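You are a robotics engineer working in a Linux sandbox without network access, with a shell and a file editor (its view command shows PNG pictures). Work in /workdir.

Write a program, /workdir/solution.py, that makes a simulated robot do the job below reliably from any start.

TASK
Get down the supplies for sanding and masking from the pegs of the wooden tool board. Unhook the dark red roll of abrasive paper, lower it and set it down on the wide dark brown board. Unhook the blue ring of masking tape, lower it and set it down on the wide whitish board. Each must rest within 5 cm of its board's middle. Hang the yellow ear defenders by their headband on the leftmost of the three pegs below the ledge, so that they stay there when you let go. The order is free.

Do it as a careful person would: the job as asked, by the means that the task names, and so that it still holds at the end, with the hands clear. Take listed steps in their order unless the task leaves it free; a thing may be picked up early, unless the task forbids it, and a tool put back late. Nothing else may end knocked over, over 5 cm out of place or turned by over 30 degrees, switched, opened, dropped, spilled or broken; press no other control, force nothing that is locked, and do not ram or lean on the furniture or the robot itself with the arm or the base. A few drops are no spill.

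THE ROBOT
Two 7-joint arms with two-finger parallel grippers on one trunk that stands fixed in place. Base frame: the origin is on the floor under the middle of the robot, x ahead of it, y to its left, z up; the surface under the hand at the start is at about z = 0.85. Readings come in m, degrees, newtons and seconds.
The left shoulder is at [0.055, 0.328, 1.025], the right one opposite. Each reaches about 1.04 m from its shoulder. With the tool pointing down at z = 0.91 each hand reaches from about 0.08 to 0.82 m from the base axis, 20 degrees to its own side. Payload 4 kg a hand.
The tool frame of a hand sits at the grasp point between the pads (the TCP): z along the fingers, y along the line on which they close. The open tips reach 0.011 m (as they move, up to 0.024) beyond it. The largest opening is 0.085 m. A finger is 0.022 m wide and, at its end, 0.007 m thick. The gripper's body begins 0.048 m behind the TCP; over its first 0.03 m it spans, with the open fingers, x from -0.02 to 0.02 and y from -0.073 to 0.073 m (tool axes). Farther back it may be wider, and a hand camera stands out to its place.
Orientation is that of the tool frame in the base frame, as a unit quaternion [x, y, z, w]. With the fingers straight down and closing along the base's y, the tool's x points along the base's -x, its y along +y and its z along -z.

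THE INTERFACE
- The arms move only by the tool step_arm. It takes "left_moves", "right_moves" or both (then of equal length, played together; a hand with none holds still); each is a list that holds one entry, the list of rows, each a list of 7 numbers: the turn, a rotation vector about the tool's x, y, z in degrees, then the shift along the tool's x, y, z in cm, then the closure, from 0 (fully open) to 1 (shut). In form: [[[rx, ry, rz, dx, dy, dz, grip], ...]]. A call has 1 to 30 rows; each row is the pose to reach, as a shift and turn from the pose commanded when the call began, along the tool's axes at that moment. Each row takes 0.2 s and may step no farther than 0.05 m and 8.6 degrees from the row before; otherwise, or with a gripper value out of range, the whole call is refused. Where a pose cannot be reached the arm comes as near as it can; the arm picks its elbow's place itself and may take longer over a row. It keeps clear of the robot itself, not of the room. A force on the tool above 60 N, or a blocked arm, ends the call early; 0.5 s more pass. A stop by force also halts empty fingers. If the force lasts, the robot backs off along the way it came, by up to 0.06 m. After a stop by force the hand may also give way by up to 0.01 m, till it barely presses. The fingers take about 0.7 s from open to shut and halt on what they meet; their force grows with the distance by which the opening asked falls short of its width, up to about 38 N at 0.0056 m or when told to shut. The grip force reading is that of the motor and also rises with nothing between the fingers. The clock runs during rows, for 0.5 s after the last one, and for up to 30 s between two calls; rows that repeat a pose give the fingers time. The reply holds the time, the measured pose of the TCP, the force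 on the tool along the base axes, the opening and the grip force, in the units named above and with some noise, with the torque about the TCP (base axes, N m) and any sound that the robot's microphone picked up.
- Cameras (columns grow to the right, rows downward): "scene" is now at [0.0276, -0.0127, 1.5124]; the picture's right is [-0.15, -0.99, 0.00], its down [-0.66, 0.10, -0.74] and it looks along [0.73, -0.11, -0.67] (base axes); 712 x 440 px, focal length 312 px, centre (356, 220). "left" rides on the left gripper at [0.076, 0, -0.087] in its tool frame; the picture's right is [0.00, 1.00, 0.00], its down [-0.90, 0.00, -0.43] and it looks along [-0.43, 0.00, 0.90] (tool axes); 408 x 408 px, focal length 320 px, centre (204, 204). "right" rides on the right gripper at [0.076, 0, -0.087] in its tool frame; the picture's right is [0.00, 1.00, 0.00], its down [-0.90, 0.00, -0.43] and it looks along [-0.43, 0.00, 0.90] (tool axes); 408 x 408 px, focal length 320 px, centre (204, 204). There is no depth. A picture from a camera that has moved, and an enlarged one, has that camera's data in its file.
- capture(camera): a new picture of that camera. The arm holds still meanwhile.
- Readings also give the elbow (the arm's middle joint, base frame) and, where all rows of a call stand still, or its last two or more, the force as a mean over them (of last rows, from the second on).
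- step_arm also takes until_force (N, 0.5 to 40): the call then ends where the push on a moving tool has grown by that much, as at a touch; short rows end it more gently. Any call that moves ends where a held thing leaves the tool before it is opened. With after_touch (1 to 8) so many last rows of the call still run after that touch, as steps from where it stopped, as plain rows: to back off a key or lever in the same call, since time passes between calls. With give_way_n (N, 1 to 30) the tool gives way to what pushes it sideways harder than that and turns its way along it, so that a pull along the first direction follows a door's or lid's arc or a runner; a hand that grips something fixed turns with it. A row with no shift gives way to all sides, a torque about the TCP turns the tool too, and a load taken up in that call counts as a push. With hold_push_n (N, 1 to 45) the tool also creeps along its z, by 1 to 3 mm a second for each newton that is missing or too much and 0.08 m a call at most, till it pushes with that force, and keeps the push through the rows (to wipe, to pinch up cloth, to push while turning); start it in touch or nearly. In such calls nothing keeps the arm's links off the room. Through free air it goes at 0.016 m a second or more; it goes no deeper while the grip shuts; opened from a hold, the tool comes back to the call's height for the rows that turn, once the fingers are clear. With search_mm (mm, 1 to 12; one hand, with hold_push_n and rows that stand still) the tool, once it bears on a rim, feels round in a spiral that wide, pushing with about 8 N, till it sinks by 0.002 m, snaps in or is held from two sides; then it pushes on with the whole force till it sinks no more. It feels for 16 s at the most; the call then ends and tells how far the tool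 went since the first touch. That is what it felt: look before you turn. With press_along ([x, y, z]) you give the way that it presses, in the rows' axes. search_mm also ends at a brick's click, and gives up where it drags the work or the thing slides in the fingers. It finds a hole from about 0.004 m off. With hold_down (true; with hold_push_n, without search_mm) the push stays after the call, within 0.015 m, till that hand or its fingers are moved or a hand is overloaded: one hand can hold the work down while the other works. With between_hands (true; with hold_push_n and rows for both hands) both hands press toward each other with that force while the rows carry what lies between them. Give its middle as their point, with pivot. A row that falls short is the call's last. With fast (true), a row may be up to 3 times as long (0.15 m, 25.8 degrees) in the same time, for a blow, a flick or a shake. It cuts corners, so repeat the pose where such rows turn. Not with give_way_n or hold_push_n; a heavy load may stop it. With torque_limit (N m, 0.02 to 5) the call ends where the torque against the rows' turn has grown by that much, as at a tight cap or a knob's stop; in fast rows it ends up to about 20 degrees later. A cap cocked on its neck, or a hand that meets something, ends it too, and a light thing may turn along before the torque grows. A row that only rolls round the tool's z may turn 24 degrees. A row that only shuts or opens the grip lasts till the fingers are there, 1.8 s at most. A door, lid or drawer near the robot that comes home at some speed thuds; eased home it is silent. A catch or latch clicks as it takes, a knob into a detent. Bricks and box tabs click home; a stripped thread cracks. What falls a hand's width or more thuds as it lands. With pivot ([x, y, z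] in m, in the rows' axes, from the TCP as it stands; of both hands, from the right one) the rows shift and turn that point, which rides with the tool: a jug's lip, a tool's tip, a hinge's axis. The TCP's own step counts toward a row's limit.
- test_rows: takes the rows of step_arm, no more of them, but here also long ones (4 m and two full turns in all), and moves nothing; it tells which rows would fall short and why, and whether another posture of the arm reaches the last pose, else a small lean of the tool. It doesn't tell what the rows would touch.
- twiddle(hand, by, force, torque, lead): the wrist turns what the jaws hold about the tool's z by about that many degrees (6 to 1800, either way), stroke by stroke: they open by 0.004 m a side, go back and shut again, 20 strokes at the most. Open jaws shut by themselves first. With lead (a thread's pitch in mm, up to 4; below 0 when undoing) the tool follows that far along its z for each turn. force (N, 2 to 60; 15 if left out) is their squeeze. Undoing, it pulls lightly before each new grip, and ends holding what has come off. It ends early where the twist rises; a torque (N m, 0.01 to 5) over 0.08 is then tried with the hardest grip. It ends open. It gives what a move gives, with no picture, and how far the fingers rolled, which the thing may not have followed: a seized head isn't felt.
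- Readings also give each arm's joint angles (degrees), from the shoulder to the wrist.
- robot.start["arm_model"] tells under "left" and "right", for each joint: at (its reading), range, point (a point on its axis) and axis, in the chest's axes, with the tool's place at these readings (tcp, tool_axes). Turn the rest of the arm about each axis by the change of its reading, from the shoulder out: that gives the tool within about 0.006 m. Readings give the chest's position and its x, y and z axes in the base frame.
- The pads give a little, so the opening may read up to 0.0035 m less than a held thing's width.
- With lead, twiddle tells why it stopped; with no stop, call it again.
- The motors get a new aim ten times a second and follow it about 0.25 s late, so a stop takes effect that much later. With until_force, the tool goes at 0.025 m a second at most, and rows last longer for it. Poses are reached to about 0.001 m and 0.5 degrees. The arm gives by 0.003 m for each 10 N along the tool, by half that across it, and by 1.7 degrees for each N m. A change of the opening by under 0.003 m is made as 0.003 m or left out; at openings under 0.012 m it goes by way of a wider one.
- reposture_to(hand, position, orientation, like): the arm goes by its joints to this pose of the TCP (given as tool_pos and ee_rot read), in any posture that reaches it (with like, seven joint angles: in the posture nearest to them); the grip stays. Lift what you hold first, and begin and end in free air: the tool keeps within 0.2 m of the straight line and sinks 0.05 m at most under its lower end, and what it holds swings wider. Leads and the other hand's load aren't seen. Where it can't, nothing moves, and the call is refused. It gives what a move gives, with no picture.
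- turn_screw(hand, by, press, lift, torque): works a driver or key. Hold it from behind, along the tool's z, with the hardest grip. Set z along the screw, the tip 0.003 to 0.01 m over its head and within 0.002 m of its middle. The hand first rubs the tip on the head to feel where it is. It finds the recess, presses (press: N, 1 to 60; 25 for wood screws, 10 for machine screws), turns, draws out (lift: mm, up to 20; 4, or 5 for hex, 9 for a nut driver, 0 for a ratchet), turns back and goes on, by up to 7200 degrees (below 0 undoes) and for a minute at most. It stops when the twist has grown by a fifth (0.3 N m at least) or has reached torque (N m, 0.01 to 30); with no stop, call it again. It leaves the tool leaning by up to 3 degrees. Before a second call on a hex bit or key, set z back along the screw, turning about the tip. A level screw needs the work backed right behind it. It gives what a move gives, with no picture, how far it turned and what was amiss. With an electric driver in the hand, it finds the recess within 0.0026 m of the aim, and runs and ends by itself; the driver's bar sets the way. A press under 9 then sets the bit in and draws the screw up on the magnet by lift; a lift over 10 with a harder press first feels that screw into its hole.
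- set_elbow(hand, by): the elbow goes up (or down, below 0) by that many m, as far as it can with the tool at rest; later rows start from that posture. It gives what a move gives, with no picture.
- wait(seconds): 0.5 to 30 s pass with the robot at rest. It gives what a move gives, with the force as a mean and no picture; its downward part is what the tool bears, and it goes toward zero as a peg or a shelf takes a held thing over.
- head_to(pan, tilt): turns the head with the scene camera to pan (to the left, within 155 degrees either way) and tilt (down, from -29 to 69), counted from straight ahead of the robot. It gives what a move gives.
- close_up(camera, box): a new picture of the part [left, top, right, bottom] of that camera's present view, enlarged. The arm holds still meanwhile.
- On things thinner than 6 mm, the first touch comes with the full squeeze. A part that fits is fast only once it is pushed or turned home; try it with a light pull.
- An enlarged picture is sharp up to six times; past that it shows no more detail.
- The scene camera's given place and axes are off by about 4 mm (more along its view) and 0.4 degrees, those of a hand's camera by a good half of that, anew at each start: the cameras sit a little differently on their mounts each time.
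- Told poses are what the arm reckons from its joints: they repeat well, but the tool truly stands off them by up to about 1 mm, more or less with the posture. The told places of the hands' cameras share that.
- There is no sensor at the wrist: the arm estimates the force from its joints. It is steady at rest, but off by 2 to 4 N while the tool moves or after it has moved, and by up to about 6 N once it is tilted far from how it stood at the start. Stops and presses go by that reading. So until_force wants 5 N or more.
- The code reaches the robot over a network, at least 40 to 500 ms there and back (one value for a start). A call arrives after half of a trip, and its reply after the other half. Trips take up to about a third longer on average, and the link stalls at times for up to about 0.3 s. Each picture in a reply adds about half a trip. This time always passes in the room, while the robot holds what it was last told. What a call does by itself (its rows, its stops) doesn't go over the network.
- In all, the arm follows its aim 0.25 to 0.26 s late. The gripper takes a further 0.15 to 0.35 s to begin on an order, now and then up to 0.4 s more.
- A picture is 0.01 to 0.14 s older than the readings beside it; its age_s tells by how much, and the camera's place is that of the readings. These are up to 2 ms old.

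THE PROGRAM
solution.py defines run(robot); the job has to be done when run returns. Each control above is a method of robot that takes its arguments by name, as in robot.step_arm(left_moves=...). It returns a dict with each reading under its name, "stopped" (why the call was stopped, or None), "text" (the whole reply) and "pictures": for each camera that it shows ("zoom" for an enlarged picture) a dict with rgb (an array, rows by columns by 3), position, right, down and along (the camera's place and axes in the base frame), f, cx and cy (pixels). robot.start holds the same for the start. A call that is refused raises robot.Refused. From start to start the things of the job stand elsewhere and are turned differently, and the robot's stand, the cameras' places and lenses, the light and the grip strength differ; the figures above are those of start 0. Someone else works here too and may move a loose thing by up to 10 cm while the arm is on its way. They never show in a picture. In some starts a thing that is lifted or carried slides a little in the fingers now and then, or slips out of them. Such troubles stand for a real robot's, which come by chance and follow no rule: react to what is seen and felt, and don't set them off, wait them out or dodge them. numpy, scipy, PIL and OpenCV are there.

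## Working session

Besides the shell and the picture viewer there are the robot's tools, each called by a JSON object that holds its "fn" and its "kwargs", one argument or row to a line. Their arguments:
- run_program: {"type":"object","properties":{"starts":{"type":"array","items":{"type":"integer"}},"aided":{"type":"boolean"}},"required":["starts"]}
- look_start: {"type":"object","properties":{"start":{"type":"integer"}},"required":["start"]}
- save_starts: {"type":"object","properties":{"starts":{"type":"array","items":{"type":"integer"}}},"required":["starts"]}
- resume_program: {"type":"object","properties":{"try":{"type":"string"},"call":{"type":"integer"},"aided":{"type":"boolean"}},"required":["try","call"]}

Start 0 reads:
t: 0.0
left_tool_pos: [0.3742, 0.3358, 1.1298]
left_ee_rot: [0.0, 1.0, 0.0, 0.001]
left_force: [0.0, 0.0, 0.0]
left_moment: [0.0, 0.0, 0.0]
left_gripper_width: 0.0853
left_finger_force: 0.1
left_joint angles: [-106.6, -14.6, -83.4, 89.8, -14.6, 91.8, -157.0]
left_elbow: [0.0819, 0.2191, 1.43]
right_tool_pos: [0.3736, -0.3355, 1.1295]
right_ee_rot: [0.0, 1.0, 0.0, 0.001]
right_force: [0.0, 0.0, 0.0]
right_moment: [0.0, 0.0, 0.0]
right_gripper_width: 0.0853
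right_finger_force: 0.1
right_joint angles: [-109.7, -22.0, -76.3, 89.9, -21.5, 95.2, -147.5]
right_elbow: [0.105, -0.1729, 1.4128]
chest position: [-0.0001, 0.0, 1.0247]
chest axes: [[1.0, 0.0, 0.0], [0.0, 1.0, 0.0], [0.0, 0.0, 1.0]]
head pan, tilt: [-8.6, 42.0]
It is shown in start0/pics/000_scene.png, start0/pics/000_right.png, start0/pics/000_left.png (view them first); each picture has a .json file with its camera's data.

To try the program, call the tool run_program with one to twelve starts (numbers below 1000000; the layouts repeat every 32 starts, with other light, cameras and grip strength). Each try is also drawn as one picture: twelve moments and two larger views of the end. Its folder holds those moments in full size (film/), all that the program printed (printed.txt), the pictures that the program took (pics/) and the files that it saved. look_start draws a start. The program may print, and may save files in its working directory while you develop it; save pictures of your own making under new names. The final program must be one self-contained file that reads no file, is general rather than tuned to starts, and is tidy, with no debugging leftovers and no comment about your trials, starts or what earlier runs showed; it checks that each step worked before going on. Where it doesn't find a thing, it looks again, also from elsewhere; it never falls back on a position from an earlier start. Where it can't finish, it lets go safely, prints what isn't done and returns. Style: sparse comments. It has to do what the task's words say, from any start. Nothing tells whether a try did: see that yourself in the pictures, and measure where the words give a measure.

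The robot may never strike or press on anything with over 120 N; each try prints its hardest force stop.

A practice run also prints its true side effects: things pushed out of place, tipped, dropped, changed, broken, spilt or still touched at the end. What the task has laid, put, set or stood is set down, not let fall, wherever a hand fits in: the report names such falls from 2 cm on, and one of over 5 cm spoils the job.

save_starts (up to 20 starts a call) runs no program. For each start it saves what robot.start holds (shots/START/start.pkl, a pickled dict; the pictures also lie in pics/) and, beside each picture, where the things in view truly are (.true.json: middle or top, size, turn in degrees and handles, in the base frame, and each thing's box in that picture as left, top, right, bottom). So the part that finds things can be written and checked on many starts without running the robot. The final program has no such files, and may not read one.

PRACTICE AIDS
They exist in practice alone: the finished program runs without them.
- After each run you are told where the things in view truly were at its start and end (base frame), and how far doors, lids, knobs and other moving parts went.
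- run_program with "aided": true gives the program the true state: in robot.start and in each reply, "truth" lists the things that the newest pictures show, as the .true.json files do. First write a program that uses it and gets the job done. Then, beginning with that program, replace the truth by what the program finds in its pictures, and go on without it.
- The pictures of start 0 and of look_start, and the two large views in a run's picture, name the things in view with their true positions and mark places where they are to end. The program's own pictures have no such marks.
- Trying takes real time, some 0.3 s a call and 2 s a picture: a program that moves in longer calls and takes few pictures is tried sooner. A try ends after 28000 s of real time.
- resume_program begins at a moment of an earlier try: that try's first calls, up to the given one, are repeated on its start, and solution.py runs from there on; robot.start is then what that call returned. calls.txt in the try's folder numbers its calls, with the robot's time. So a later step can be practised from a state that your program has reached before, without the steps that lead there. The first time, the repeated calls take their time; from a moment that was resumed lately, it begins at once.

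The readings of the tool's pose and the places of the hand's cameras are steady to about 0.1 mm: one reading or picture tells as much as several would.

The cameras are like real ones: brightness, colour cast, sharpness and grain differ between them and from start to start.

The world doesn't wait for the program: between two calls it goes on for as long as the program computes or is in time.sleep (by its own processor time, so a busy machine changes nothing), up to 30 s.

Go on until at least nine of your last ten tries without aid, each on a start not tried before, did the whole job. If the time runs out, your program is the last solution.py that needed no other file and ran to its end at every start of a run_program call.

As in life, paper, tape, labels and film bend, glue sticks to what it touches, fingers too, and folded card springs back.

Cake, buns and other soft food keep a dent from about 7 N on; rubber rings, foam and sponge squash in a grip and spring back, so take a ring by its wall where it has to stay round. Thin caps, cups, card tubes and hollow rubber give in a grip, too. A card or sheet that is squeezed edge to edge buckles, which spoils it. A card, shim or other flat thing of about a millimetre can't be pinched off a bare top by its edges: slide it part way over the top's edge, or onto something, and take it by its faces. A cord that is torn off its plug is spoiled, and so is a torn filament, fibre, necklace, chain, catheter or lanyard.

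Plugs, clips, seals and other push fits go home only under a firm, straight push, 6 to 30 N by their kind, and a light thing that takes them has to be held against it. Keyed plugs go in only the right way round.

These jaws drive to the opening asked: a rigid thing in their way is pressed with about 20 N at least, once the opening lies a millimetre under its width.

```bash
cd /workdir; ls -laR . | head -60; cat start0/pics/*.json; nproc; python3 --version; pip list 2>/dev/null
```

```text
.:
total 16
drwxr-xr-x  4 agent agent 4096 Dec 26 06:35 .
drwxr-xr-x 22 root  root  4096 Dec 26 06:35 ..
drwxr-xr-x  2 agent agent 4096 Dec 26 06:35 pics
drwxr-xr-x  3 agent agent 4096 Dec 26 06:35 start0

./pics:
total 8
drwxr-xr-x 2 agent agent 4096 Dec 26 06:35 .
drwxr-xr-x 4 agent agent 4096 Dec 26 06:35 ..

./start0:
total 12
drwxr-xr-x 3 agent agent 4096 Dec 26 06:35 .
drwxr-xr-x 4 agent agent 4096 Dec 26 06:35 ..
drwxr-xr-x 2 agent agent 4096 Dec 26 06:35 pics

./start0/pics:
total 916
drwxr-xr-x 2 agent agent   4096 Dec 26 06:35 .
drwxr-xr-x 3 agent agent   4096 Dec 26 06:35 ..
-rw-r--r-- 1 agent agent    193 Jan  1  1970 000_left.json
-rw-r--r-- 1 agent agent 254585 Jan  1  1970 000_left.png
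-rw-r--r-- 1 agent agent    193 Jan  1  1970 000_right.json
-rw-r--r-- 1 agent agent 210735 Jan  1  1970 000_right.png
-rw-r--r-- 1 agent agent    199 Jan  1  1970 000_scene.json
-rw-r--r-- 1 agent agent 443082 Jan  1  1970 000_scene.png
{"position": [0.298, 0.3362, 1.2168], "right": [-0.0011, 1.0, 0.0005], "down": [0.9015, 0.0008, 0.4327], "along": [0.4327, 0.001, -0.9015], "f": 320.3, "cx": 204.0, "cy": 204.0, "age_s": 0.023}{"position": [0.2985, -0.335, 1.2156], "right": [-0.0012, 1.0, 0.0003], "down": [0.902, 0.0009, 0.4319], "along": [0.4319, 0.0008, -0.902], "f": 320.3, "cx": 204.0, "cy": 204.0, "age_s": 0.033}{"position": [0.0276, -0.0127, 1.5124], "right": [-0.1497, -0.9887, 0.0], "down": [-0.6615, 0.1001, -0.7432], "along": [0.7348, -0.1112, -0.669], "f": 311.7, "cx": 356.0, "cy": 220.0, "age_s": 0.051}2
Python 3.13.15
```

View /workdir/start0/pics/000_scene.png

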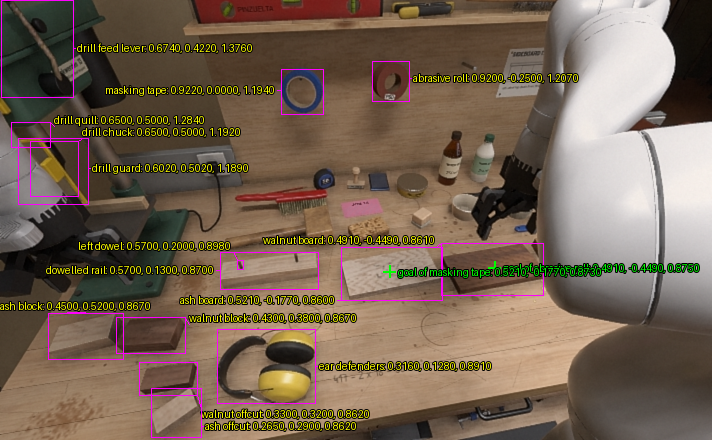

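View /workdir/start0/pics/000_right.png

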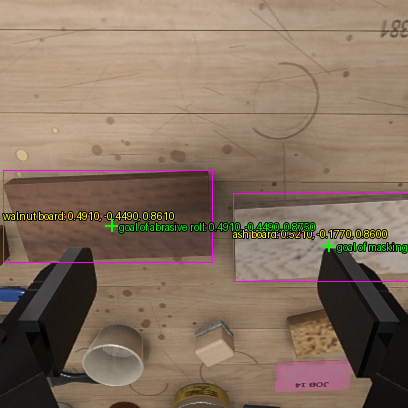

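View /workdir/start0/pics/000_left.png

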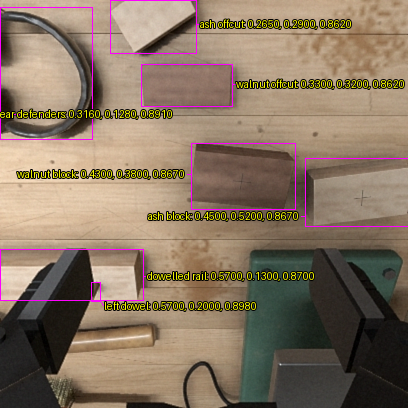

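{"fn": "save_starts", "kwargs": {
  "starts": [0,1,2,3,4,5,6,7,8,9,10,11,12,13,14,15]
}}

```text
shots/0: start.pkl, pics/000_scene.true.json, pics/000_right.true.json, pics/000_left.true.json
shots/1: start.pkl, pics/000_scene.true.json, pics/000_right.true.json, pics/000_left.true.json
shots/2: start.pkl, pics/000_scene.true.json, pics/000_right.true.json, pics/000_left.true.json
shots/3: start.pkl, pics/000_scene.true.json, pics/000_right.true.json, pics/000_left.true.json
shots/4: start.pkl, pics/000_scene.true.json, pics/000_right.true.json, pics/000_left.true.json
shots/5: start.pkl, pics/000_scene.true.json, pics/000_right.true.json, pics/000_left.true.json
shots/6: start.pkl, pics/000_scene.true.json, pics/000_right.true.json, pics/000_left.true.json
shots/7: start.pkl, pics/000_scene.true.json, pics/000_right.true.json, pics/000_left.true.json
shots/8: start.pkl, pics/000_scene.true.json, pics/000_right.true.json, pics/000_left.true.json
shots/9: start.pkl, pics/000_scene.true.json, pics/000_right.true.json, pics/000_left.true.json
shots/10: start.pkl, pics/000_scene.true.json, pics/000_right.true.json, pics/000_left.true.json
shots/11: start.pkl, pics/000_scene.true.json, pics/000_right.true.json, pics/000_left.true.json
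shots/12: start.pkl, pics/000_scene.true.json, pics/000_right.true.json, pics/000_left.true.json
shots/13: start.pkl, pics/000_scene.true.json, pics/000_right.true.json, pics/000_left.true.json
shots/14: start.pkl, pics/000_scene.true.json, pics/000_right.true.json, pics/000_left.true.json
shots/15: start.pkl, pics/000_scene.true.json, pics/000_right.true.json, pics/000_left.true.json
```

```bash
cd /workdir; ls -R shots/0; cat shots/0/pics/000_scene.true.json; echo; python3 -c "
import pickle
d=pickle.load(open('shots/0/start.pkl','rb'))
for k,v in d.items():
    if k=='pictures':
        for c,p in v.items(): print(c,{a:(b if a!='rgb' else b.shape) for a,b in p.items()})
    else: print(k,repr(v))
"
```

```text
shots/0:
pics
start.pkl

shots/0/pics:
000_left.json
000_left.png
000_left.true.json
000_right.json
000_right.png
000_right.true.json
000_scene.json
000_scene.png
000_scene.true.json
{"time_s": 0.0, "things": [{"name": "abrasive roll", "centre": [0.92, -0.25, 1.207], "size": [0.1, 0.1, 0.036], "yaw": -78.0, "tilt": 87, "foot_top_z": [1.147, 1.268], "box": [372, 61, 409, 101]}, {"name": "walnut board", "centre": [0.491, -0.449, 0.861], "size": [0.24, 0.11, 0.022], "yaw": 93.0, "tilt": 0, "foot_top_z": [0.85, 0.872], "box": [441, 243, 543, 295]}, {"name": "masking tape", "centre": [0.922, 0.0, 1.194], "size": [0.112, 0.112, 0.025], "yaw": -103.0, "tilt": 83, "foot_top_z": [1.13, 1.259], "box": [281, 69, 323, 114]}, {"name": "ash board", "centre": [0.521, -0.177, 0.86], "size": [0.24, 0.11, 0.02], "yaw": -86.0, "tilt": 0, "foot_top_z": [0.85, 0.87], "box": [341, 247, 442, 300]}, {"name": "ear defenders", "centre": [0.316, 0.128, 0.891], "size": [0.126, 0.191, 0.082], "yaw": -11.0, "tilt": 0, "foot_top_z": [0.85, 0.932], "handles": [[0.334, 0.216, 0.867]], "box":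 [217, 329, 315, 403]}, {"name": "left peg", "top": [0.96, 0.0, 1.229], "size": [0.01, 0.076], "yaw": -90.0}, {"name": "walnut offcut", "centre": [0.33, 0.32, 0.862], "size": [0.09, 0.04, 0.025], "yaw": -90.0, "tilt": 0, "foot_top_z": [0.85, 0.875], "box": [139, 362, 197, 395]}, {"name": "walnut block", "centre": [0.43, 0.38, 0.867], "size": [0.11, 0.06, 0.035], "yaw": -96.0, "tilt": 0, "foot_top_z": [0.85, 0.885], "box": [116, 317, 185, 353]}, {"name": "drill guard", "centre": [0.602, 0.502, 1.189], "handles": [[0.584, 0.459, 1.2]], "moves": "turns", "axis": [0.0, 0.0, -1.0], "pivot": [0.635, 0.558, 1.24], "now": 0.0, "shut_open": [0.0, 100.0], "box": [18, 138, 88, 204]}, {"name": "ash offcut", "centre": [0.265, 0.29, 0.862], "size": [0.07, 0.04, 0.025], "yaw": -60.0, "tilt": 0, "foot_top_z": [0.85, 0.875], "box": [151, 388, 201, 437]}, {"name": "drill chuck", "centre": [0.65, 0.5, 1.192], "moves": "turns", "axis": [0.0, 0.0, -1.0], "pivot": [0.65, 0.5, 1.2], "now": 0.0, "shut_open": [0.0, 360.0], "box": [30, 141, 78, 196]}, {"name": "ash block", "centre": [0.45, 0.52, 0.867], "size": [0.11, 0.06, 0.035], "yaw": -82.0, "tilt": 0, "foot_top_z": [0.85, 0.885], "box": [48, 313, 123, 359]}, {"name": "left dowel", "centre": [0.57, 0.2, 0.898], "moves": "slides", "axis": [0.0, 0.0, -1.0], "now": 0.0, "shut_open": [0.0, 0.014], "box": [237, 260, 243, 269]}, {"name": "drill quill", "centre": [0.65, 0.5, 1.284], "moves": "slides", "axis": [0.0, 0.0, -1.0], "now": -0.0, "shut_open": [0.0, 0.06], "box": [11, 122, 50, 147]}, {"name": "dowelled rail", "centre": [0.57, 0.13, 0.87], "size": [0.24, 0.055, 0.04], "yaw": -90.0, "tilt": 0, "foot_top_z": [0.85, 0.89], "box": [220, 252, 318, 289]}, {"name": "drill feed lever", "centre": [0.674, 0.422, 1.376], "handles": [[0.65, 0.405, 1.465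]], "moves": "turns", "axis": [0.0, -1.0, 0.0], "pivot": [0.69, 0.44, 1.315], "now": -0.0, "shut_open": [0.0, 100.0], "box": [1, 0, 73, 97]}]}
stopped None
text 't: 0.0\nleft_tool_pos: [0.3742, 0.3358, 1.1298]\nleft_ee_rot: [0.0, 1.0, 0.0, 0.001]\nleft_force: [0.0, 0.0, 0.0]\nleft_moment: [0.0, 0.0, 0.0]\nleft_gripper_width: 0.0853\nleft_finger_force: 0.1\nleft_joint angles: [-106.6, -14.6, -83.4, 89.8, -14.6, 91.8, -157.0]\nleft_elbow: [0.0819, 0.2191, 1.43]\nright_tool_pos: [0.3736, -0.3355, 1.1295]\nright_ee_rot: [0.0, 1.0, 0.0, 0.001]\nright_force: [0.0, 0.0, 0.0]\nright_moment: [0.0, 0.0, 0.0]\nright_gripper_width: 0.0853\nright_finger_force: 0.1\nright_joint angles: [-109.7, -22.0, -76.3, 89.9, -21.5, 95.2, -147.5]\nright_elbow: [0.105, -0.1729, 1.4128]\nchest position: [-0.0001, 0.0, 1.0247]\nchest axes: [[1.0, 0.0, 0.0], [0.0, 1.0, 0.0], [0.0, 0.0, 1.0]]\nhead pan, tilt: [-8.6, 42.0]'
t 0.0
left_tool_pos [0.3742, 0.3358, 1.1298]
left_ee_rot [0.0, 1.0, 0.0, 0.001]
left_force [0.0, 0.0, 0.0]
left_moment [0.0, 0.0, 0.0]
left_gripper_width 0.0853
left_finger_force 0.1
left_joint angles [-106.6, -14.6, -83.4, 89.8, -14.6, 91.8, -157.0]
left_elbow [0.0819, 0.2191, 1.43]
right_tool_pos [0.3736, -0.3355, 1.1295]
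right_ee_rot [0.0, 1.0, 0.0, 0.001]
right_force [0.0, 0.0, 0.0]
right_moment [0.0, 0.0, 0.0]
right_gripper_width 0.0853
right_finger_force 0.1
right_joint angles [-109.7, -22.0, -76.3, 89.9, -21.5, 95.2, -147.5]
right_elbow [0.105, -0.1729, 1.4128]
chest position [-0.0001, 0.0, 1.0247]
chest axes [[1.0, 0.0, 0.0], [0.0, 1.0, 0.0], [0.0, 0.0, 1.0]]
head pan, tilt [-8.6, 42.0]
scene {'position': array([ 0.0276, -0.0127,  1.5124]), 'right': array([-0.1497, -0.9887,  0.    ]), 'down': array([-0.6615,  0.1001, -0.7432]), 'along': array([ 0.7348, -0.1112, -0.669 ]), 'f': 311.7, 'cx': 356.0, 'cy': 220.0, 'age_s': 0.051, 'rgb': (440, 712, 3)}
right {'position': array([ 0.2985, -0.335 ,  1.2156]), 'right': array([-1.2e-03,  1.0e+00,  3.0e-04]), 'down': array([9.020e-01, 9.000e-04, 4.319e-01]), 'along': array([ 4.319e-01,  8.000e-04, -9.020e-01]), 'f': 320.3, 'cx': 204.0, 'cy': 204.0, 'age_s': 0.033, 'rgb': (408, 408, 3)}
left {'position': array([0.298 , 0.3362, 1.2168]), 'right': array([-1.1e-03,  1.0e+00,  5.0e-04]), 'down': array([9.015e-01, 8.000e-04, 4.327e-01]), 'along': array([ 0.4327,  0.001 , -0.9015]), 'f': 320.3, 'cx': 204.0, 'cy': 204.0, 'age_s': 0.023, 'rgb': (408, 408, 3)}
arm_model {'left': {'at': [-106.6, -14.64, -83.35, 89.75, -14.58, 91.79, -157.03], 'range': [[-175.0, 175.0], [-126.0, 126.0], [-175.0, 175.0], [2.0, 145.0], [-175.0, 175.0], [-117.0, 117.0], [-175.0, 175.0]], 'point': [[0.06, 0.33, -0.1284], [0.0549, 0.3285, 0.0], [0.0639, 0.2757, 0.2036], [0.0816, 0.2191, 0.4055], [0.2758, 0.2947, 0.4109], [0.3734, 0.3359, 0.4144], [0.3738, 0.3358, 0.247]], 'axis': [[0.0, 0.0, -1.0], [-0.9583, -0.2858, 0.0], [0.0722, -0.2422, 0.9675], [-0.3855, 0.8879, 0.251], [0.9202, 0.3901, 0.0334], [-0.3903, 0.9207, -0.0006], [0.0022, 0.0003, -1.0]], 'slides': [False, False,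 False, False, False, False, False], 'tcp': [0.3741, 0.3358, 0.1049], 'tool_axes': [[-1.0, 0.0, -0.0022], [0.0, 1.0, 0.0003], [0.0022, 0.0003, -1.0]]}, 'right': {'at': [-109.72, -22.0, -76.27, 89.87, -21.48, 95.15, -147.54], 'range': [[-175.0, 175.0], [-126.0, 126.0], [-175.0, 175.0], [2.0, 145.0], [-175.0, 175.0], [-117.0, 117.0], [-175.0, 175.0]], 'point': [[0.06, -0.33, -0.1284], [0.0549, -0.3282, 0.0], [0.0755, -0.2518, 0.1951], [0.1055, -0.1728, 0.3878], [0.284, -0.2792, 0.4045], [0.3731, -0.3357, 0.4141], [0.3735, -0.3355, 0.2467]], 'axis': [[0.0, 0.0, 1.0], [0.9414, -0.3374, 0.0], [-0.1264, -0.3526, -0.9272], [0.5274, 0.7678, -0.3639], [-0.8405, 0.5342, -0.091], [0.5364, 0.844, 0.0007], [-0.0014, 0.0, 1.0]], 'slides': [False, False, False, False, False, False, False], 'tcp': [0.3737, -0.3355, 0.1046], 'tool_axes': [[-1.0, -0.0004, -0.0014], [-0.0004, 1.0, 0.0], [0.0014, 0.0, -1.0]]}}
```

```bash
cd /workdir; mkdir -p tmp; python3 -c "
from PIL import Image
for g in range(4):
    W=Image.new('RGB',(712*2,440*2))
    for i in range(4):
        W.paste(Image.open(f'shots/{g*4+i}/pics/000_scene.png'),((i%2)*712,(i//2)*440))
    W.save(f'tmp/m{g}.png')
"
```

```text
(no output)
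```

View /workdir/tmp/m0.png

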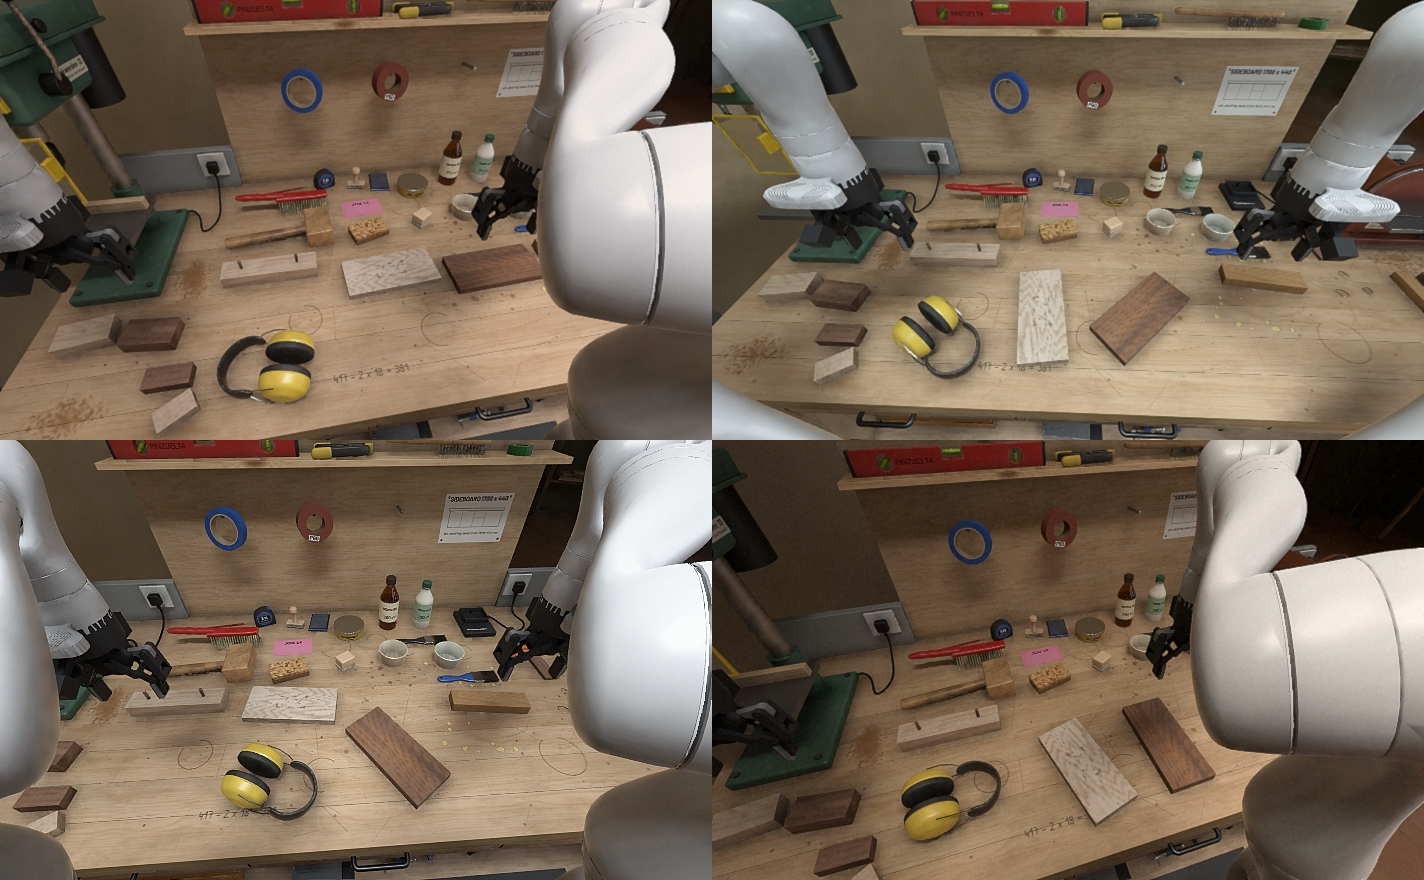

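View /workdir/tmp/m1.png

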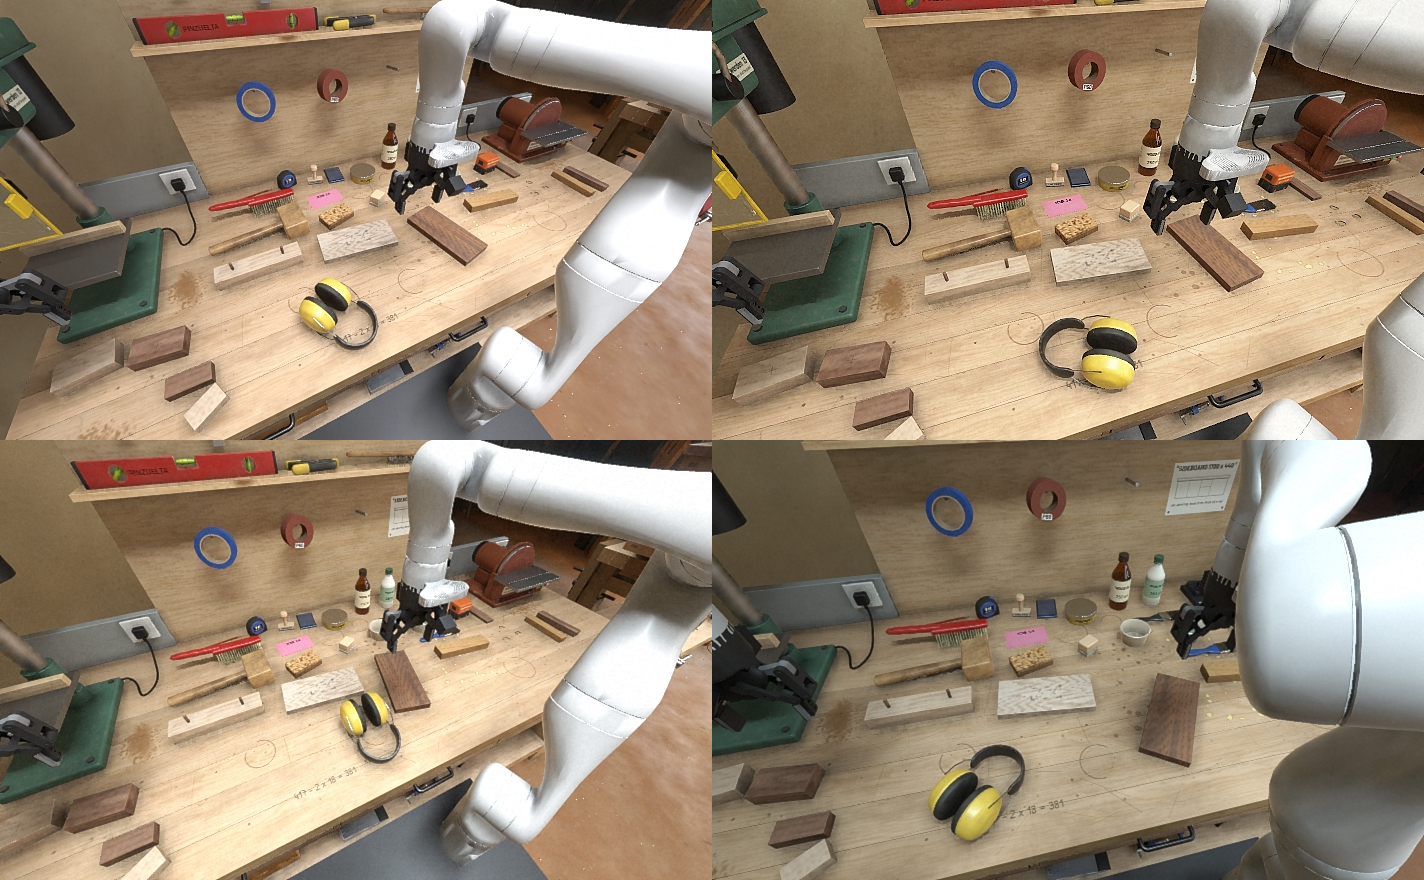

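{"fn": "save_starts", "kwargs": {
  "starts": [16,17,18,19]
}}

```text
shots/16: start.pkl, pics/000_scene.true.json, pics/000_right.true.json, pics/000_left.true.json
shots/17: start.pkl, pics/000_scene.true.json, pics/000_right.true.json, pics/000_left.true.json
shots/18: start.pkl, pics/000_scene.true.json, pics/000_right.true.json, pics/000_left.true.json
shots/19: start.pkl, pics/000_scene.true.json, pics/000_right.true.json, pics/000_left.true.json
```

View /workdir/tmp/m2.png

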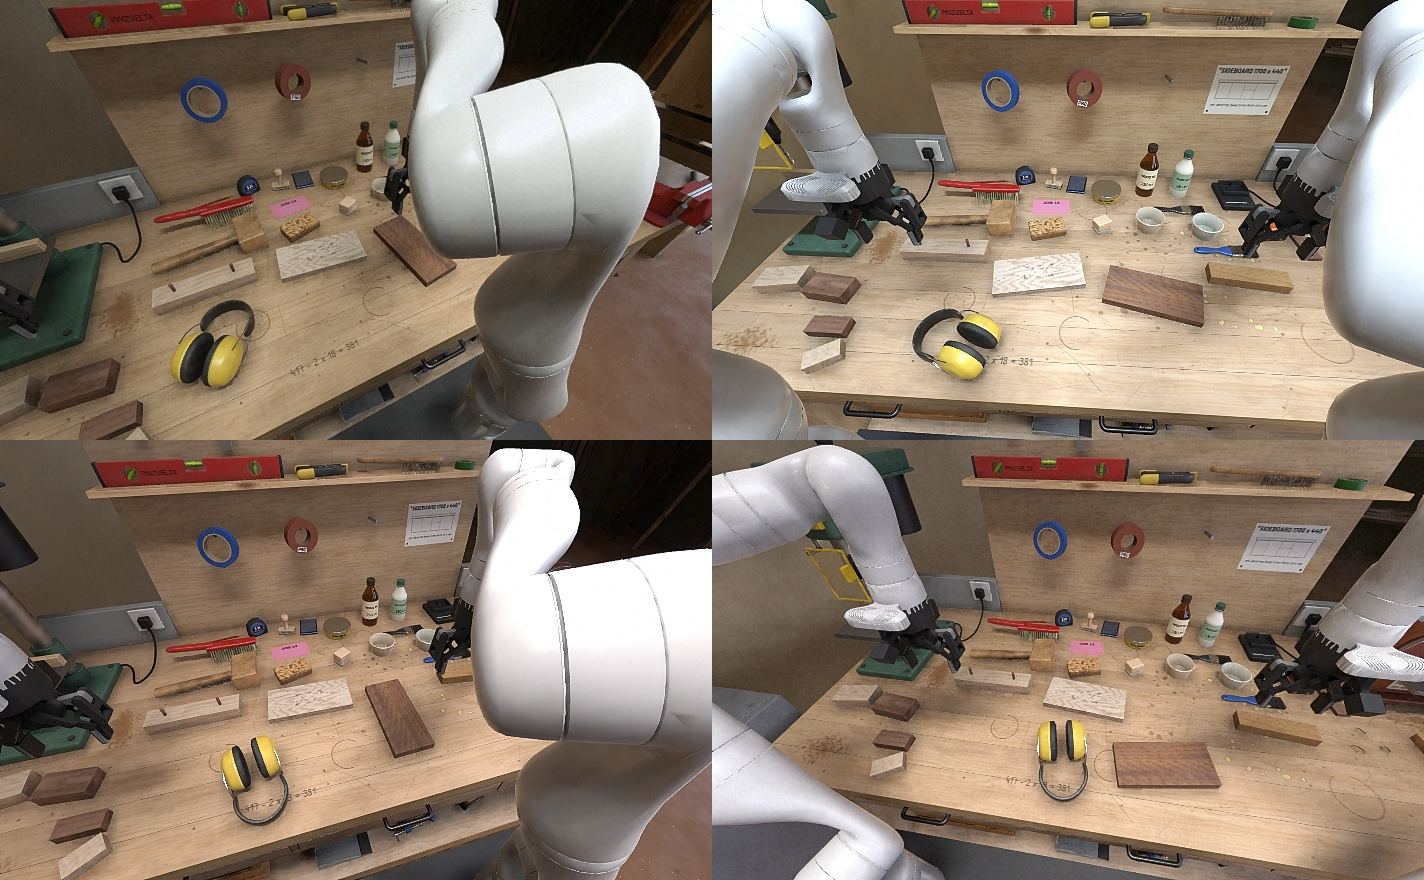

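View /workdir/tmp/m3.png

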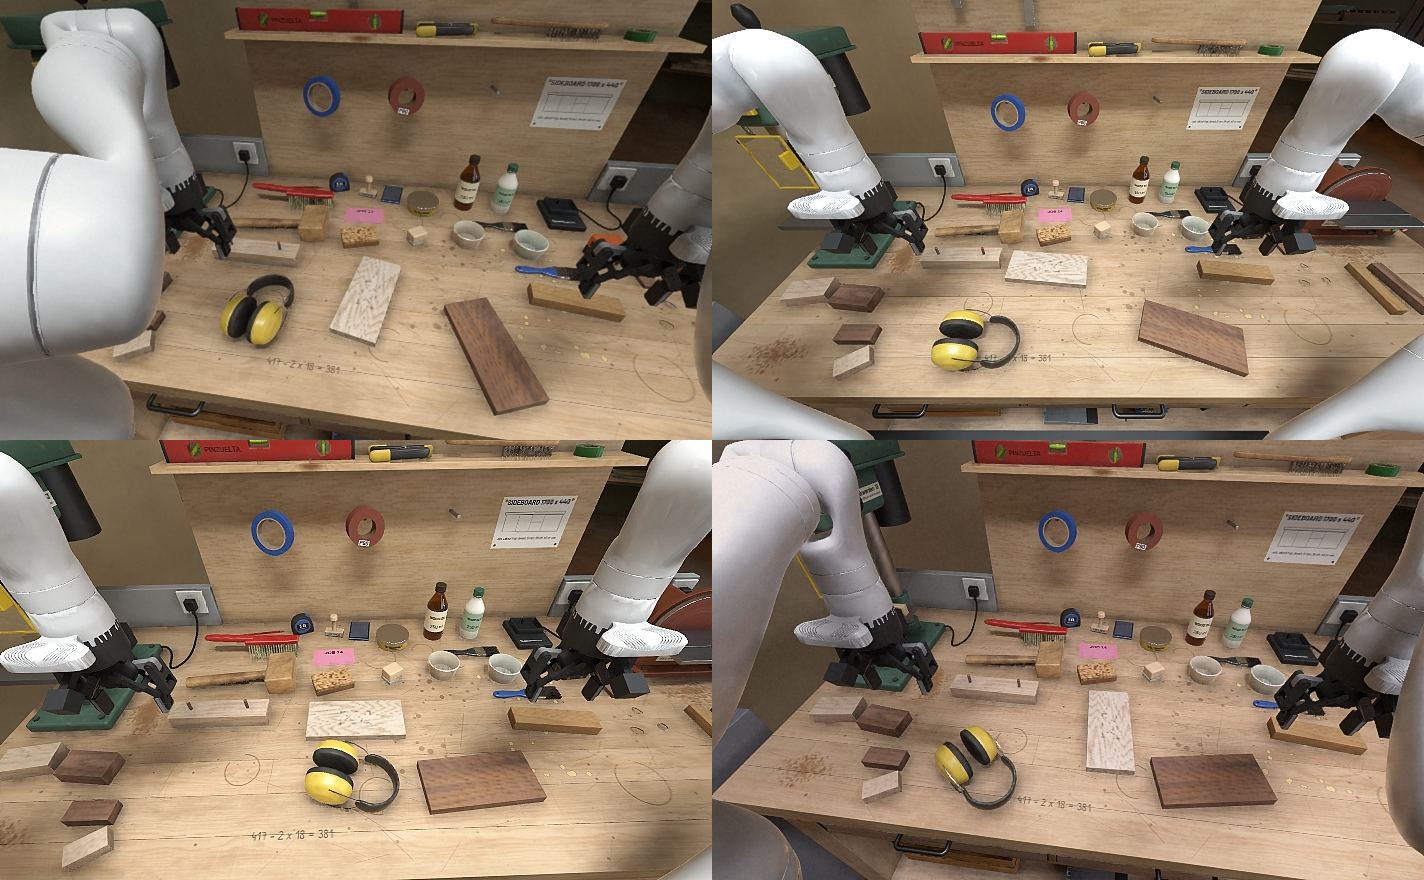

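```bash
cd /workdir; python3 -c "
import pickle,json,numpy as np
names=set()
for s in range(20):
    d=pickle.load(open(f'shots/{s}/start.pkl','rb'))
    T={}
    for c in ['scene','left','right']:
        for t in json.load(open(f'shots/{s}/pics/000_{c}.true.json'))['things']: T[t['name']]=t
    names|=set(T)
    p=d['pictures']['scene']
    print(s,'cam',p['position'],p['f'],d['head pan, tilt'],'L',d['left_tool_pos'],'R',d['right_tool_pos'],d['chest position'], d['pictures']['left']['f'])
    for n in ['abrasive roll','masking tape','left peg','ear defenders','walnut board','ash board']:
        t=T.get(n)
        if t: print('    ',n[:8],t.get('centre',t.get('top')),t.get('yaw'),t.get('tilt',''),t.get('handles',''), t['size'] if s<3 else '')
print(names)
"
```

```text
0 cam [ 0.0276 -0.0127  1.5124] 311.7 [-8.6, 42.0] L [0.3742, 0.3358, 1.1298] R [0.3736, -0.3355, 1.1295] [-0.0001, 0.0, 1.0247] 320.3
     abrasive [0.92, -0.25, 1.207] -78.0 87  [0.1, 0.1, 0.036]
     masking  [0.922, 0.0, 1.194] -103.0 83  [0.112, 0.112, 0.025]
     left peg [0.96, 0.0, 1.229] -90.0   [0.01, 0.076]
     ear defe [0.316, 0.128, 0.891] -11.0 0 [[0.334, 0.216, 0.867]] [0.126, 0.191, 0.082]
     walnut b [0.491, -0.449, 0.861] 93.0 0  [0.24, 0.11, 0.022]
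     ash boar [0.521, -0.177, 0.86] -86.0 0  [0.24, 0.11, 0.02]
1 cam [0.0281 0.0024 1.5114] 294.1 [1.6, 42.6] L [0.374, 0.3358, 1.1292] R [0.3737, -0.3353, 1.1293] [-0.0001, -0.0001, 1.0248] 320.3
     abrasive [0.92, -0.05, 1.207] -78.0 87  [0.1, 0.1, 0.036]
     masking  [0.922, 0.2, 1.194] -103.0 83  [0.112, 0.112, 0.025]
     left peg [0.96, 0.2, 1.229] -90.0   [0.01, 0.076]
     ear defe [0.322, 0.284, 0.891] 148.0 0 [[0.274, 0.208, 0.867]] [0.126, 0.191, 0.082]
     walnut b [0.409, -0.167, 0.861] -48.0 0  [0.24, 0.11, 0.022]
     ash boar [0.404, 0.073, 0.86] -173.0 0  [0.24, 0.11, 0.02]
2 cam [ 0.0277 -0.0058  1.511 ] 301.9 [-4.0, 42.9] L [0.374, 0.3352, 1.1293] R [0.3739, -0.3351, 1.1293] [-0.0001, 0.0001, 1.0248] 320.3
     abrasive [0.92, 0.05, 1.207] -78.0 87  [0.1, 0.1, 0.036]
     masking  [0.922, 0.3, 1.194] -103.0 83  [0.112, 0.112, 0.025]
     left peg [0.96, 0.3, 1.229] -90.0   [0.01, 0.076]
     ear defe [0.324, 0.146, 0.891] 158.0 0 [[0.291, 0.062, 0.867]] [0.126, 0.191, 0.082]
     walnut b [0.391, -0.124, 0.861] 35.0 0  [0.24, 0.11, 0.022]
     ash boar [0.55, 0.13, 0.86] -96.0 0  [0.24, 0.11, 0.02]
3 cam [ 0.0259 -0.0233  1.5136] 313.5 [-15.9, 41.1] L [0.373, 0.3356, 1.1295] R [0.3736, -0.3347, 1.1289] [-0.0001, 0.0, 1.0247] 320.3
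     abrasive [0.92, -0.25, 1.207] -78.0 87  
     masking  [0.922, 0.0, 1.194] -103.0 83  
     left peg [0.96, 0.0, 1.229] -90.0   
     ear defe [0.384, 0.121, 0.891] -169.0 0 [[0.402, 0.033, 0.867]] 
     walnut b [0.394, -0.369, 0.861] 3.0 0  
     ash boar [0.384, -0.16, 0.86] 16.0 0  
4 cam [ 0.0192 -0.0346  1.509 ] 270.3 [-24.7, 44.3] L [0.3734, 0.3355, 1.1291] R [0.3735, -0.3354, 1.129] [0.0001, 0.0001, 1.0248] 320.3
     abrasive [0.92, -0.35, 1.207] -78.0 87  
     masking  [0.922, -0.1, 1.194] -103.0 83  
     left peg [0.96, -0.1, 1.229] -90.0   
     ear defe [0.325, -0.124, 0.891] 124.0 0 [[0.25, -0.174, 0.867]] 
     walnut b [0.458, -0.545, 0.861] -166.0 0  
     ash boar [0.55, -0.27, 0.86] -96.0 0  
5 cam [ 0.025  -0.0248  1.5126] 333.9 [-17.0, 41.8] L [0.3735, 0.3354, 1.1295] R [0.3735, -0.3353, 1.1293] [-0.0001, -0.0001, 1.0248] 320.3
     abrasive [0.92, -0.35, 1.207] -78.0 87  
     masking  [0.922, -0.1, 1.194] -103.0 83  
     left peg [0.96, -0.1, 1.229] -90.0   
     ear defe [0.324, -0.156, 0.891] -30.0 0 [[0.369, -0.078, 0.867]] 
     walnut b [0.502, -0.569, 0.861] 8.0 0  
     ash boar [0.55, -0.27, 0.86] -96.0 0  
6 cam [ 0.0192 -0.0355  1.5096] 264.9 [-25.3, 43.8] L [0.3739, 0.3359, 1.1293] R [0.3736, -0.3351, 1.1294] [-0.0, 0.0001, 1.0249] 320.3
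     abrasive [0.92, -0.25, 1.207] -78.0 87  
     masking  [0.922, 0.0, 1.194] -103.0 83  
     left peg [0.96, 0.0, 1.229] -90.0   
     ear defe [0.35, -0.239, 0.891] 91.0 0 [[0.26, -0.241, 0.867]] 
     walnut b [0.483, -0.413, 0.861] -13.0 0  
     ash boar [0.55, -0.17, 0.86] -96.0 0  
7 cam [ 0.0247 -0.0173  1.5086] 324.7 [-12.1, 44.6] L [0.3737, 0.3354, 1.1295] R [0.374, -0.3353, 1.1293] [0.0, -0.0001, 1.0249] 320.3
     abrasive [0.92, -0.15, 1.207] -78.0 87  
     masking  [0.922, 0.1, 1.194] -103.0 83  
     left peg [0.96, 0.1, 1.229] -90.0   
     ear defe [0.336, 0.089, 0.891] -136.0 0 [[0.398, 0.025, 0.867]] 
     walnut b [0.425, -0.356, 0.861] 147.0 0  
     ash boar [0.55, -0.07, 0.86] -96.0 0  
8 cam [ 0.0196 -0.0353  1.5102] 293.9 [-25.0, 43.4] L [0.3735, 0.3354, 1.1296] R [0.3738, -0.335, 1.1294] [0.0, 0.0, 1.0249] 320.3
     abrasive [0.92, -0.25, 1.207] -78.0 87  
     masking  [0.922, 0.0, 1.194] -103.0 83  
     left peg [0.96, 0.0, 1.229] -90.0   
     ear defe [0.403, 0.115, 0.891] -122.0 0 [[0.479, 0.067, 0.867]] 
     walnut b [0.461, -0.42, 0.861] 8.0 0  
     ash boar [0.55, -0.17, 0.86] -96.0 0  
9 cam [0.0275 0.0041 1.5105] 294.8 [2.8, 43.2] L [0.3734, 0.3356, 1.1288] R [0.3737, -0.335, 1.1295] [-0.0, 0.0001, 1.0247] 320.3
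     abrasive [0.92, 0.0, 1.207] -78.0 87  
     masking  [0.922, 0.25, 1.194] -103.0 83  
     left peg [0.96, 0.25, 1.229] -90.0   
     ear defe [0.307, 0.265, 0.891] -19.0 0 [[0.336, 0.35, 0.867]] 
     walnut b [0.459, -0.192, 0.861] 77.0 0  
     ash boar [0.507, 0.106, 0.86] -80.0 0  
10 cam [ 0.0258 -0.0222  1.5128] 285.0 [-15.1, 41.7] L [0.3731, 0.3354, 1.1295] R [0.3738, -0.3342, 1.1294] [0.0, -0.0001, 1.0248] 320.3
     abrasive [0.97, -0.1, 1.207] -78.0 87  
     masking  [0.972, 0.15, 1.194] -103.0 83  
     left peg [1.01, 0.15, 1.229] -90.0   
     ear defe [0.373, 0.115, 0.891] 104.0 0 [[0.286, 0.093, 0.867]] 
     walnut b [0.478, -0.264, 0.861] -178.0 0  
     ash boar [0.598, -0.035, 0.86] 88.0 0  
11 cam [0.0269 0.012  1.511 ] 264.6 [8.2, 42.9] L [0.374, 0.3353, 1.1293] R [0.3734, -0.3355, 1.1292] [0.0001, 0.0001, 1.0249] 320.3
     abrasive [0.92, -0.05, 1.207] -78.0 87  
     masking  [0.922, 0.2, 1.194] -103.0 83  
     left peg [0.96, 0.2, 1.229] -90.0   
     ear defe [0.336, 0.067, 0.891] 102.0 0 [[0.248, 0.048, 0.867]] 
     walnut b [0.369, -0.182, 0.861] -82.0 0  
     ash boar [0.55, 0.03, 0.86] -96.0 0  
12 cam [0.0293 0.0115 1.5156] 317.6 [7.7, 39.8] L [0.3738, 0.3353, 1.1295] R [0.3735, -0.3349, 1.13] [-0.0, -0.0, 1.0248] 320.3
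     abrasive [0.97, 0.0, 1.207] -78.0 87  
     masking  [0.972, 0.25, 1.194] -103.0 83  
     left peg [1.01, 0.25, 1.229] -90.0   
     ear defe [0.443, 0.294, 0.891] -99.0 0 [[0.532, 0.281, 0.867]] 
     walnut b [0.417, -0.225, 0.861] 19.0 0  
     ash boar [0.519, 0.05, 0.86] 168.0 0  
13 cam [2.8800e-02 1.0000e-04 1.5129e+00] 264.2 [0.1, 41.6] L [0.3734, 0.3358, 1.129] R [0.3728, -0.3357, 1.1291] [-0.0, 0.0001, 1.0248] 320.3
     abrasive [0.92, -0.05, 1.207] -78.0 87  
     masking  [0.922, 0.2, 1.194] -103.0 83  
     left peg [0.96, 0.2, 1.229] -90.0   
     ear defe [0.308, 0.21, 0.891] -179.0 0 [[0.31, 0.12, 0.867]] 
     walnut b [0.331, -0.304, 0.861] 70.0 0  
     ash boar [0.538, 0.062, 0.86] -96.0 0  
14 cam [ 0.0289 -0.0031  1.5131] 323.0 [-2.1, 41.4] L [0.3739, 0.3356, 1.1291] R [0.3736, -0.3356, 1.1293] [-0.0, 0.0001, 1.0249] 320.3
     abrasive [0.92, -0.05, 1.207] -78.0 87  
     masking  [0.922, 0.2, 1.194] -103.0 83  
     left peg [0.96, 0.2, 1.229] -90.0   
     ear defe [0.377, -0.002, 0.891] 166.0 0 [[0.356, -0.089, 0.867]] 
     walnut b [0.372, -0.267, 0.861] 94.0 0  
     ash boar [0.545, -0.01, 0.86] 89.0 0  
15 cam [0.0287 0.0099 1.5139] 313.2 [6.7, 41.0] L [0.3731, 0.3355, 1.1294] R [0.3741, -0.3353, 1.1295] [0.0, 0.0, 1.0249] 320.3
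     abrasive [0.97, -0.1, 1.207] -78.0 87  
     masking  [0.972, 0.15, 1.194] -103.0 83  
     left peg [1.01, 0.15, 1.229] -90.0   
     ear defe [0.372, 0.241, 0.891] 144.0 0 [[0.319, 0.168, 0.867]] 
     walnut b [0.419, -0.266, 0.861] 99.0 0  
     ash boar [0.533, -0.042, 0.86] -178.0 0  
16 cam [ 0.0239 -0.0262  1.5117] 324.4 [-18.2, 42.5] L [0.3737, 0.3353, 1.1296] R [0.3734, -0.3349, 1.1293] [0.0, 0.0, 1.0246] 320.3
     abrasive [0.92, -0.15, 1.207] -78.0 87  
     masking  [0.922, 0.1, 1.194] -103.0 83  
     left peg [0.96, 0.1, 1.229] -90.0   
     ear defe [0.353, 0.027, 0.891] -161.0 0 [[0.382, -0.058, 0.867]] 
     walnut b [0.406, -0.354, 0.861] -29.0 0  
     ash boar [0.55, -0.07, 0.86] -96.0 0  
17 cam [ 0.0283 -0.0116  1.5134] 325.6 [-7.8, 41.3] L [0.3739, 0.3355, 1.1291] R [0.3738, -0.3351, 1.1295] [0.0, -0.0001, 1.0249] 320.3
     abrasive [0.92, -0.25, 1.207] -78.0 87  
     masking  [0.922, 0.0, 1.194] -103.0 83  
     left peg [0.96, 0.0, 1.229] -90.0   
     ear defe [0.35, -0.07, 0.891] 162.0 0 [[0.322, -0.155, 0.867]] 
     walnut b [0.512, -0.445, 0.861] 90.0 0  
     ash boar [0.55, -0.17, 0.86] -96.0 0  
18 cam [ 0.026  -0.0209  1.5124] 331.5 [-14.3, 41.9] L [0.3735, 0.3352, 1.1296] R [0.3737, -0.3352, 1.1293] [0.0, -0.0003, 1.0247] 320.3
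     abrasive [0.92, -0.25, 1.207] -78.0 87  
     masking  [0.922, 0.0, 1.194] -103.0 83  
     left peg [0.96, 0.0, 1.229] -90.0   
     ear defe [0.362, -0.005, 0.891] 143.0 0 [[0.308, -0.077, 0.867]] 
     walnut b [0.395, -0.416, 0.861] 174.0 0  
     ash boar [0.418, -0.232, 0.86] 179.0 0  
19 cam [0.0253 0.0192 1.5104] 297.7 [13.3, 43.3] L [0.3735, 0.3355, 1.1293] R [0.3734, -0.3352, 1.1294] [-0.0, -0.0001, 1.0249] 320.3
     abrasive [0.92, -0.05, 1.207] -78.0 87  
     masking  [0.922, 0.2, 1.194] -103.0 83  
     left peg [0.96, 0.2, 1.229] -90.0   
     ear defe [0.323, 0.303, 0.891] -36.0 0 [[0.376, 0.376, 0.867]] 
     walnut b [0.386, -0.255, 0.861] 23.0 0  
     ash boar [0.55, 0.03, 0.86] -96.0 0  
{'masking tape', 'drill quill', 'felt polishing block', 'ash board', 'drill chuck', 'walnut board', 'ear defenders', 'abrasive roll', 'left bench drawer', 'drill feed lever', 'sanding block', 'right dowel', 'walnut offcut', 'oak rail', 'wooden mallet', 'dowelled rail', 'wood shaving', 'walnut block', 'oil dish', 'middle bench drawer', 'ash offcut', 'ash block', 'glue brush', 'glue pot', 'left peg', 'drill guard', 'left dowel'}
```

```bash
cd /workdir; mkdir -p dev; cat > dev/base.py <<'EOF'
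import numpy as np, cv2, pickle
from scipy.spatial.transform import Rotation as Rot

def unit(v):
    v=np.asarray(v,float); return v/np.linalg.norm(v)
def frame(z,y):
    z=unit(z); y=np.asarray(y,float); y=unit(y-z*(y@z)); return np.column_stack([np.cross(y,z),y,z])

class Bot:
    def __init__(s,robot):
        s.r=robot; s.last=robot.start; s.grip={'left':0.,'right':0.}
        s.cmd={h:s.pose(h) for h in('left','right')}
    def pose(s,h):
        return np.array(s.last[h+'_tool_pos']),Rot.from_quat(s.last[h+'_ee_rot']).as_matrix()
    def call(s,name,**k):
        r=getattr(s.r,name)(**k)
        if 'left_tool_pos' in r: s.last=r
        return r
    def move(s,h,p,R=None,grip=None,step=.04,deg=7.5,**k):
        p0,R0=s.cmd[h]; R=R0 if R is None else R; p=np.asarray(p,float)
        if grip is not None: s.grip[h]=grip
        rv=Rot.from_matrix(R0.T@R).as_rotvec()
        n=int(max(1,np.ceil(np.linalg.norm(p-p0)/step),np.ceil(np.degrees(np.linalg.norm(rv))/deg)))
        W=[(p0+(p-p0)*i/n,R0@Rot.from_rotvec(rv*i/n).as_matrix()) for i in range(1,n+1)]
        for i in range(0,n,30):
            a,A=s.cmd[h]
            rows=[[*np.degrees(Rot.from_matrix(A.T@B).as_rotvec()).tolist(),*(A.T@(b-a)*100).tolist(),s.grip[h]] for b,B in W[i:i+30]]
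            r=s.call('step_arm',**{h+'_moves':[rows]},**k)
            s.cmd[h]=W[i:i+30][-1]
            q,Q=s.pose(h)
            if r['stopped'] or np.linalg.norm(q-s.cmd[h][0])>.006:
                s.cmd[h]=(q,Q); print('STOP',r['stopped'],r['text']); break
        print(h,np.round(s.pose(h)[0],4),s.last[h+'_joint angles'],s.last[h+'_force'],s.last[h+'_gripper_width'],s.last[h+'_elbow'],list(r['pictures']))
        return r
EOF
cat dev/base.py > solution.py; cat >> solution.py <<'EOF'
def run(robot):
    b=Bot(robot)
    r=robot.close_up(camera='scene',box=[260,40,500,130]); print(r.keys(), r['text'], {k:v for k,v in r['pictures']['zoom'].items() if k!='rgb'}, r['pictures']['zoom']['rgb'].shape)
    r=robot.close_up(camera='scene',box=[200,310,340,420])
    r=b.move('right',[.62,-.25,1.2],frame([1,0,0],[0,1,0])); print(r['text'])
    robot.capture(camera='right')
    r=b.move('right',[.78,-.25,1.2],frame([1,0,0],[0,1,0]))
    robot.capture(camera='right')
    r=b.move('right',[.80,-.36,1.23],frame([1,0,0],[0,0,1]))
    robot.capture(camera='right')
    r=b.move('right',[.85,-.39,1.23],frame([1,.7,0],[0,0,1]))
    r=robot.capture(camera='right'); print(r['text'])
    r=robot.close_up(camera='right',box=[100,100,308,308])
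    r=b.move('right',[.85,-.42,1.23],frame([1,-.5,0],[0,0,1]))
    r=robot.capture(camera='right')
    r=robot.close_up(camera='right',box=[100,100,308,308])
    r=b.move('left',[.33,.17,1.05])
    r=robot.capture(camera='left')
    r=robot.close_up(camera='left',box=[0,0,408,408])
    r=b.move('left',[.36,.17,1.0],frame([-.5,0,-1],[0,1,0]))
    r=robot.capture(camera='left')
    r=robot.head_to(pan=0,tilt=20); print(r['text'],list(r['pictures']))
    print(robot.test_rows(right_moves=[[[0,0,0,0,0,50,0]]]))
EOF
```

```text
(no output)
```

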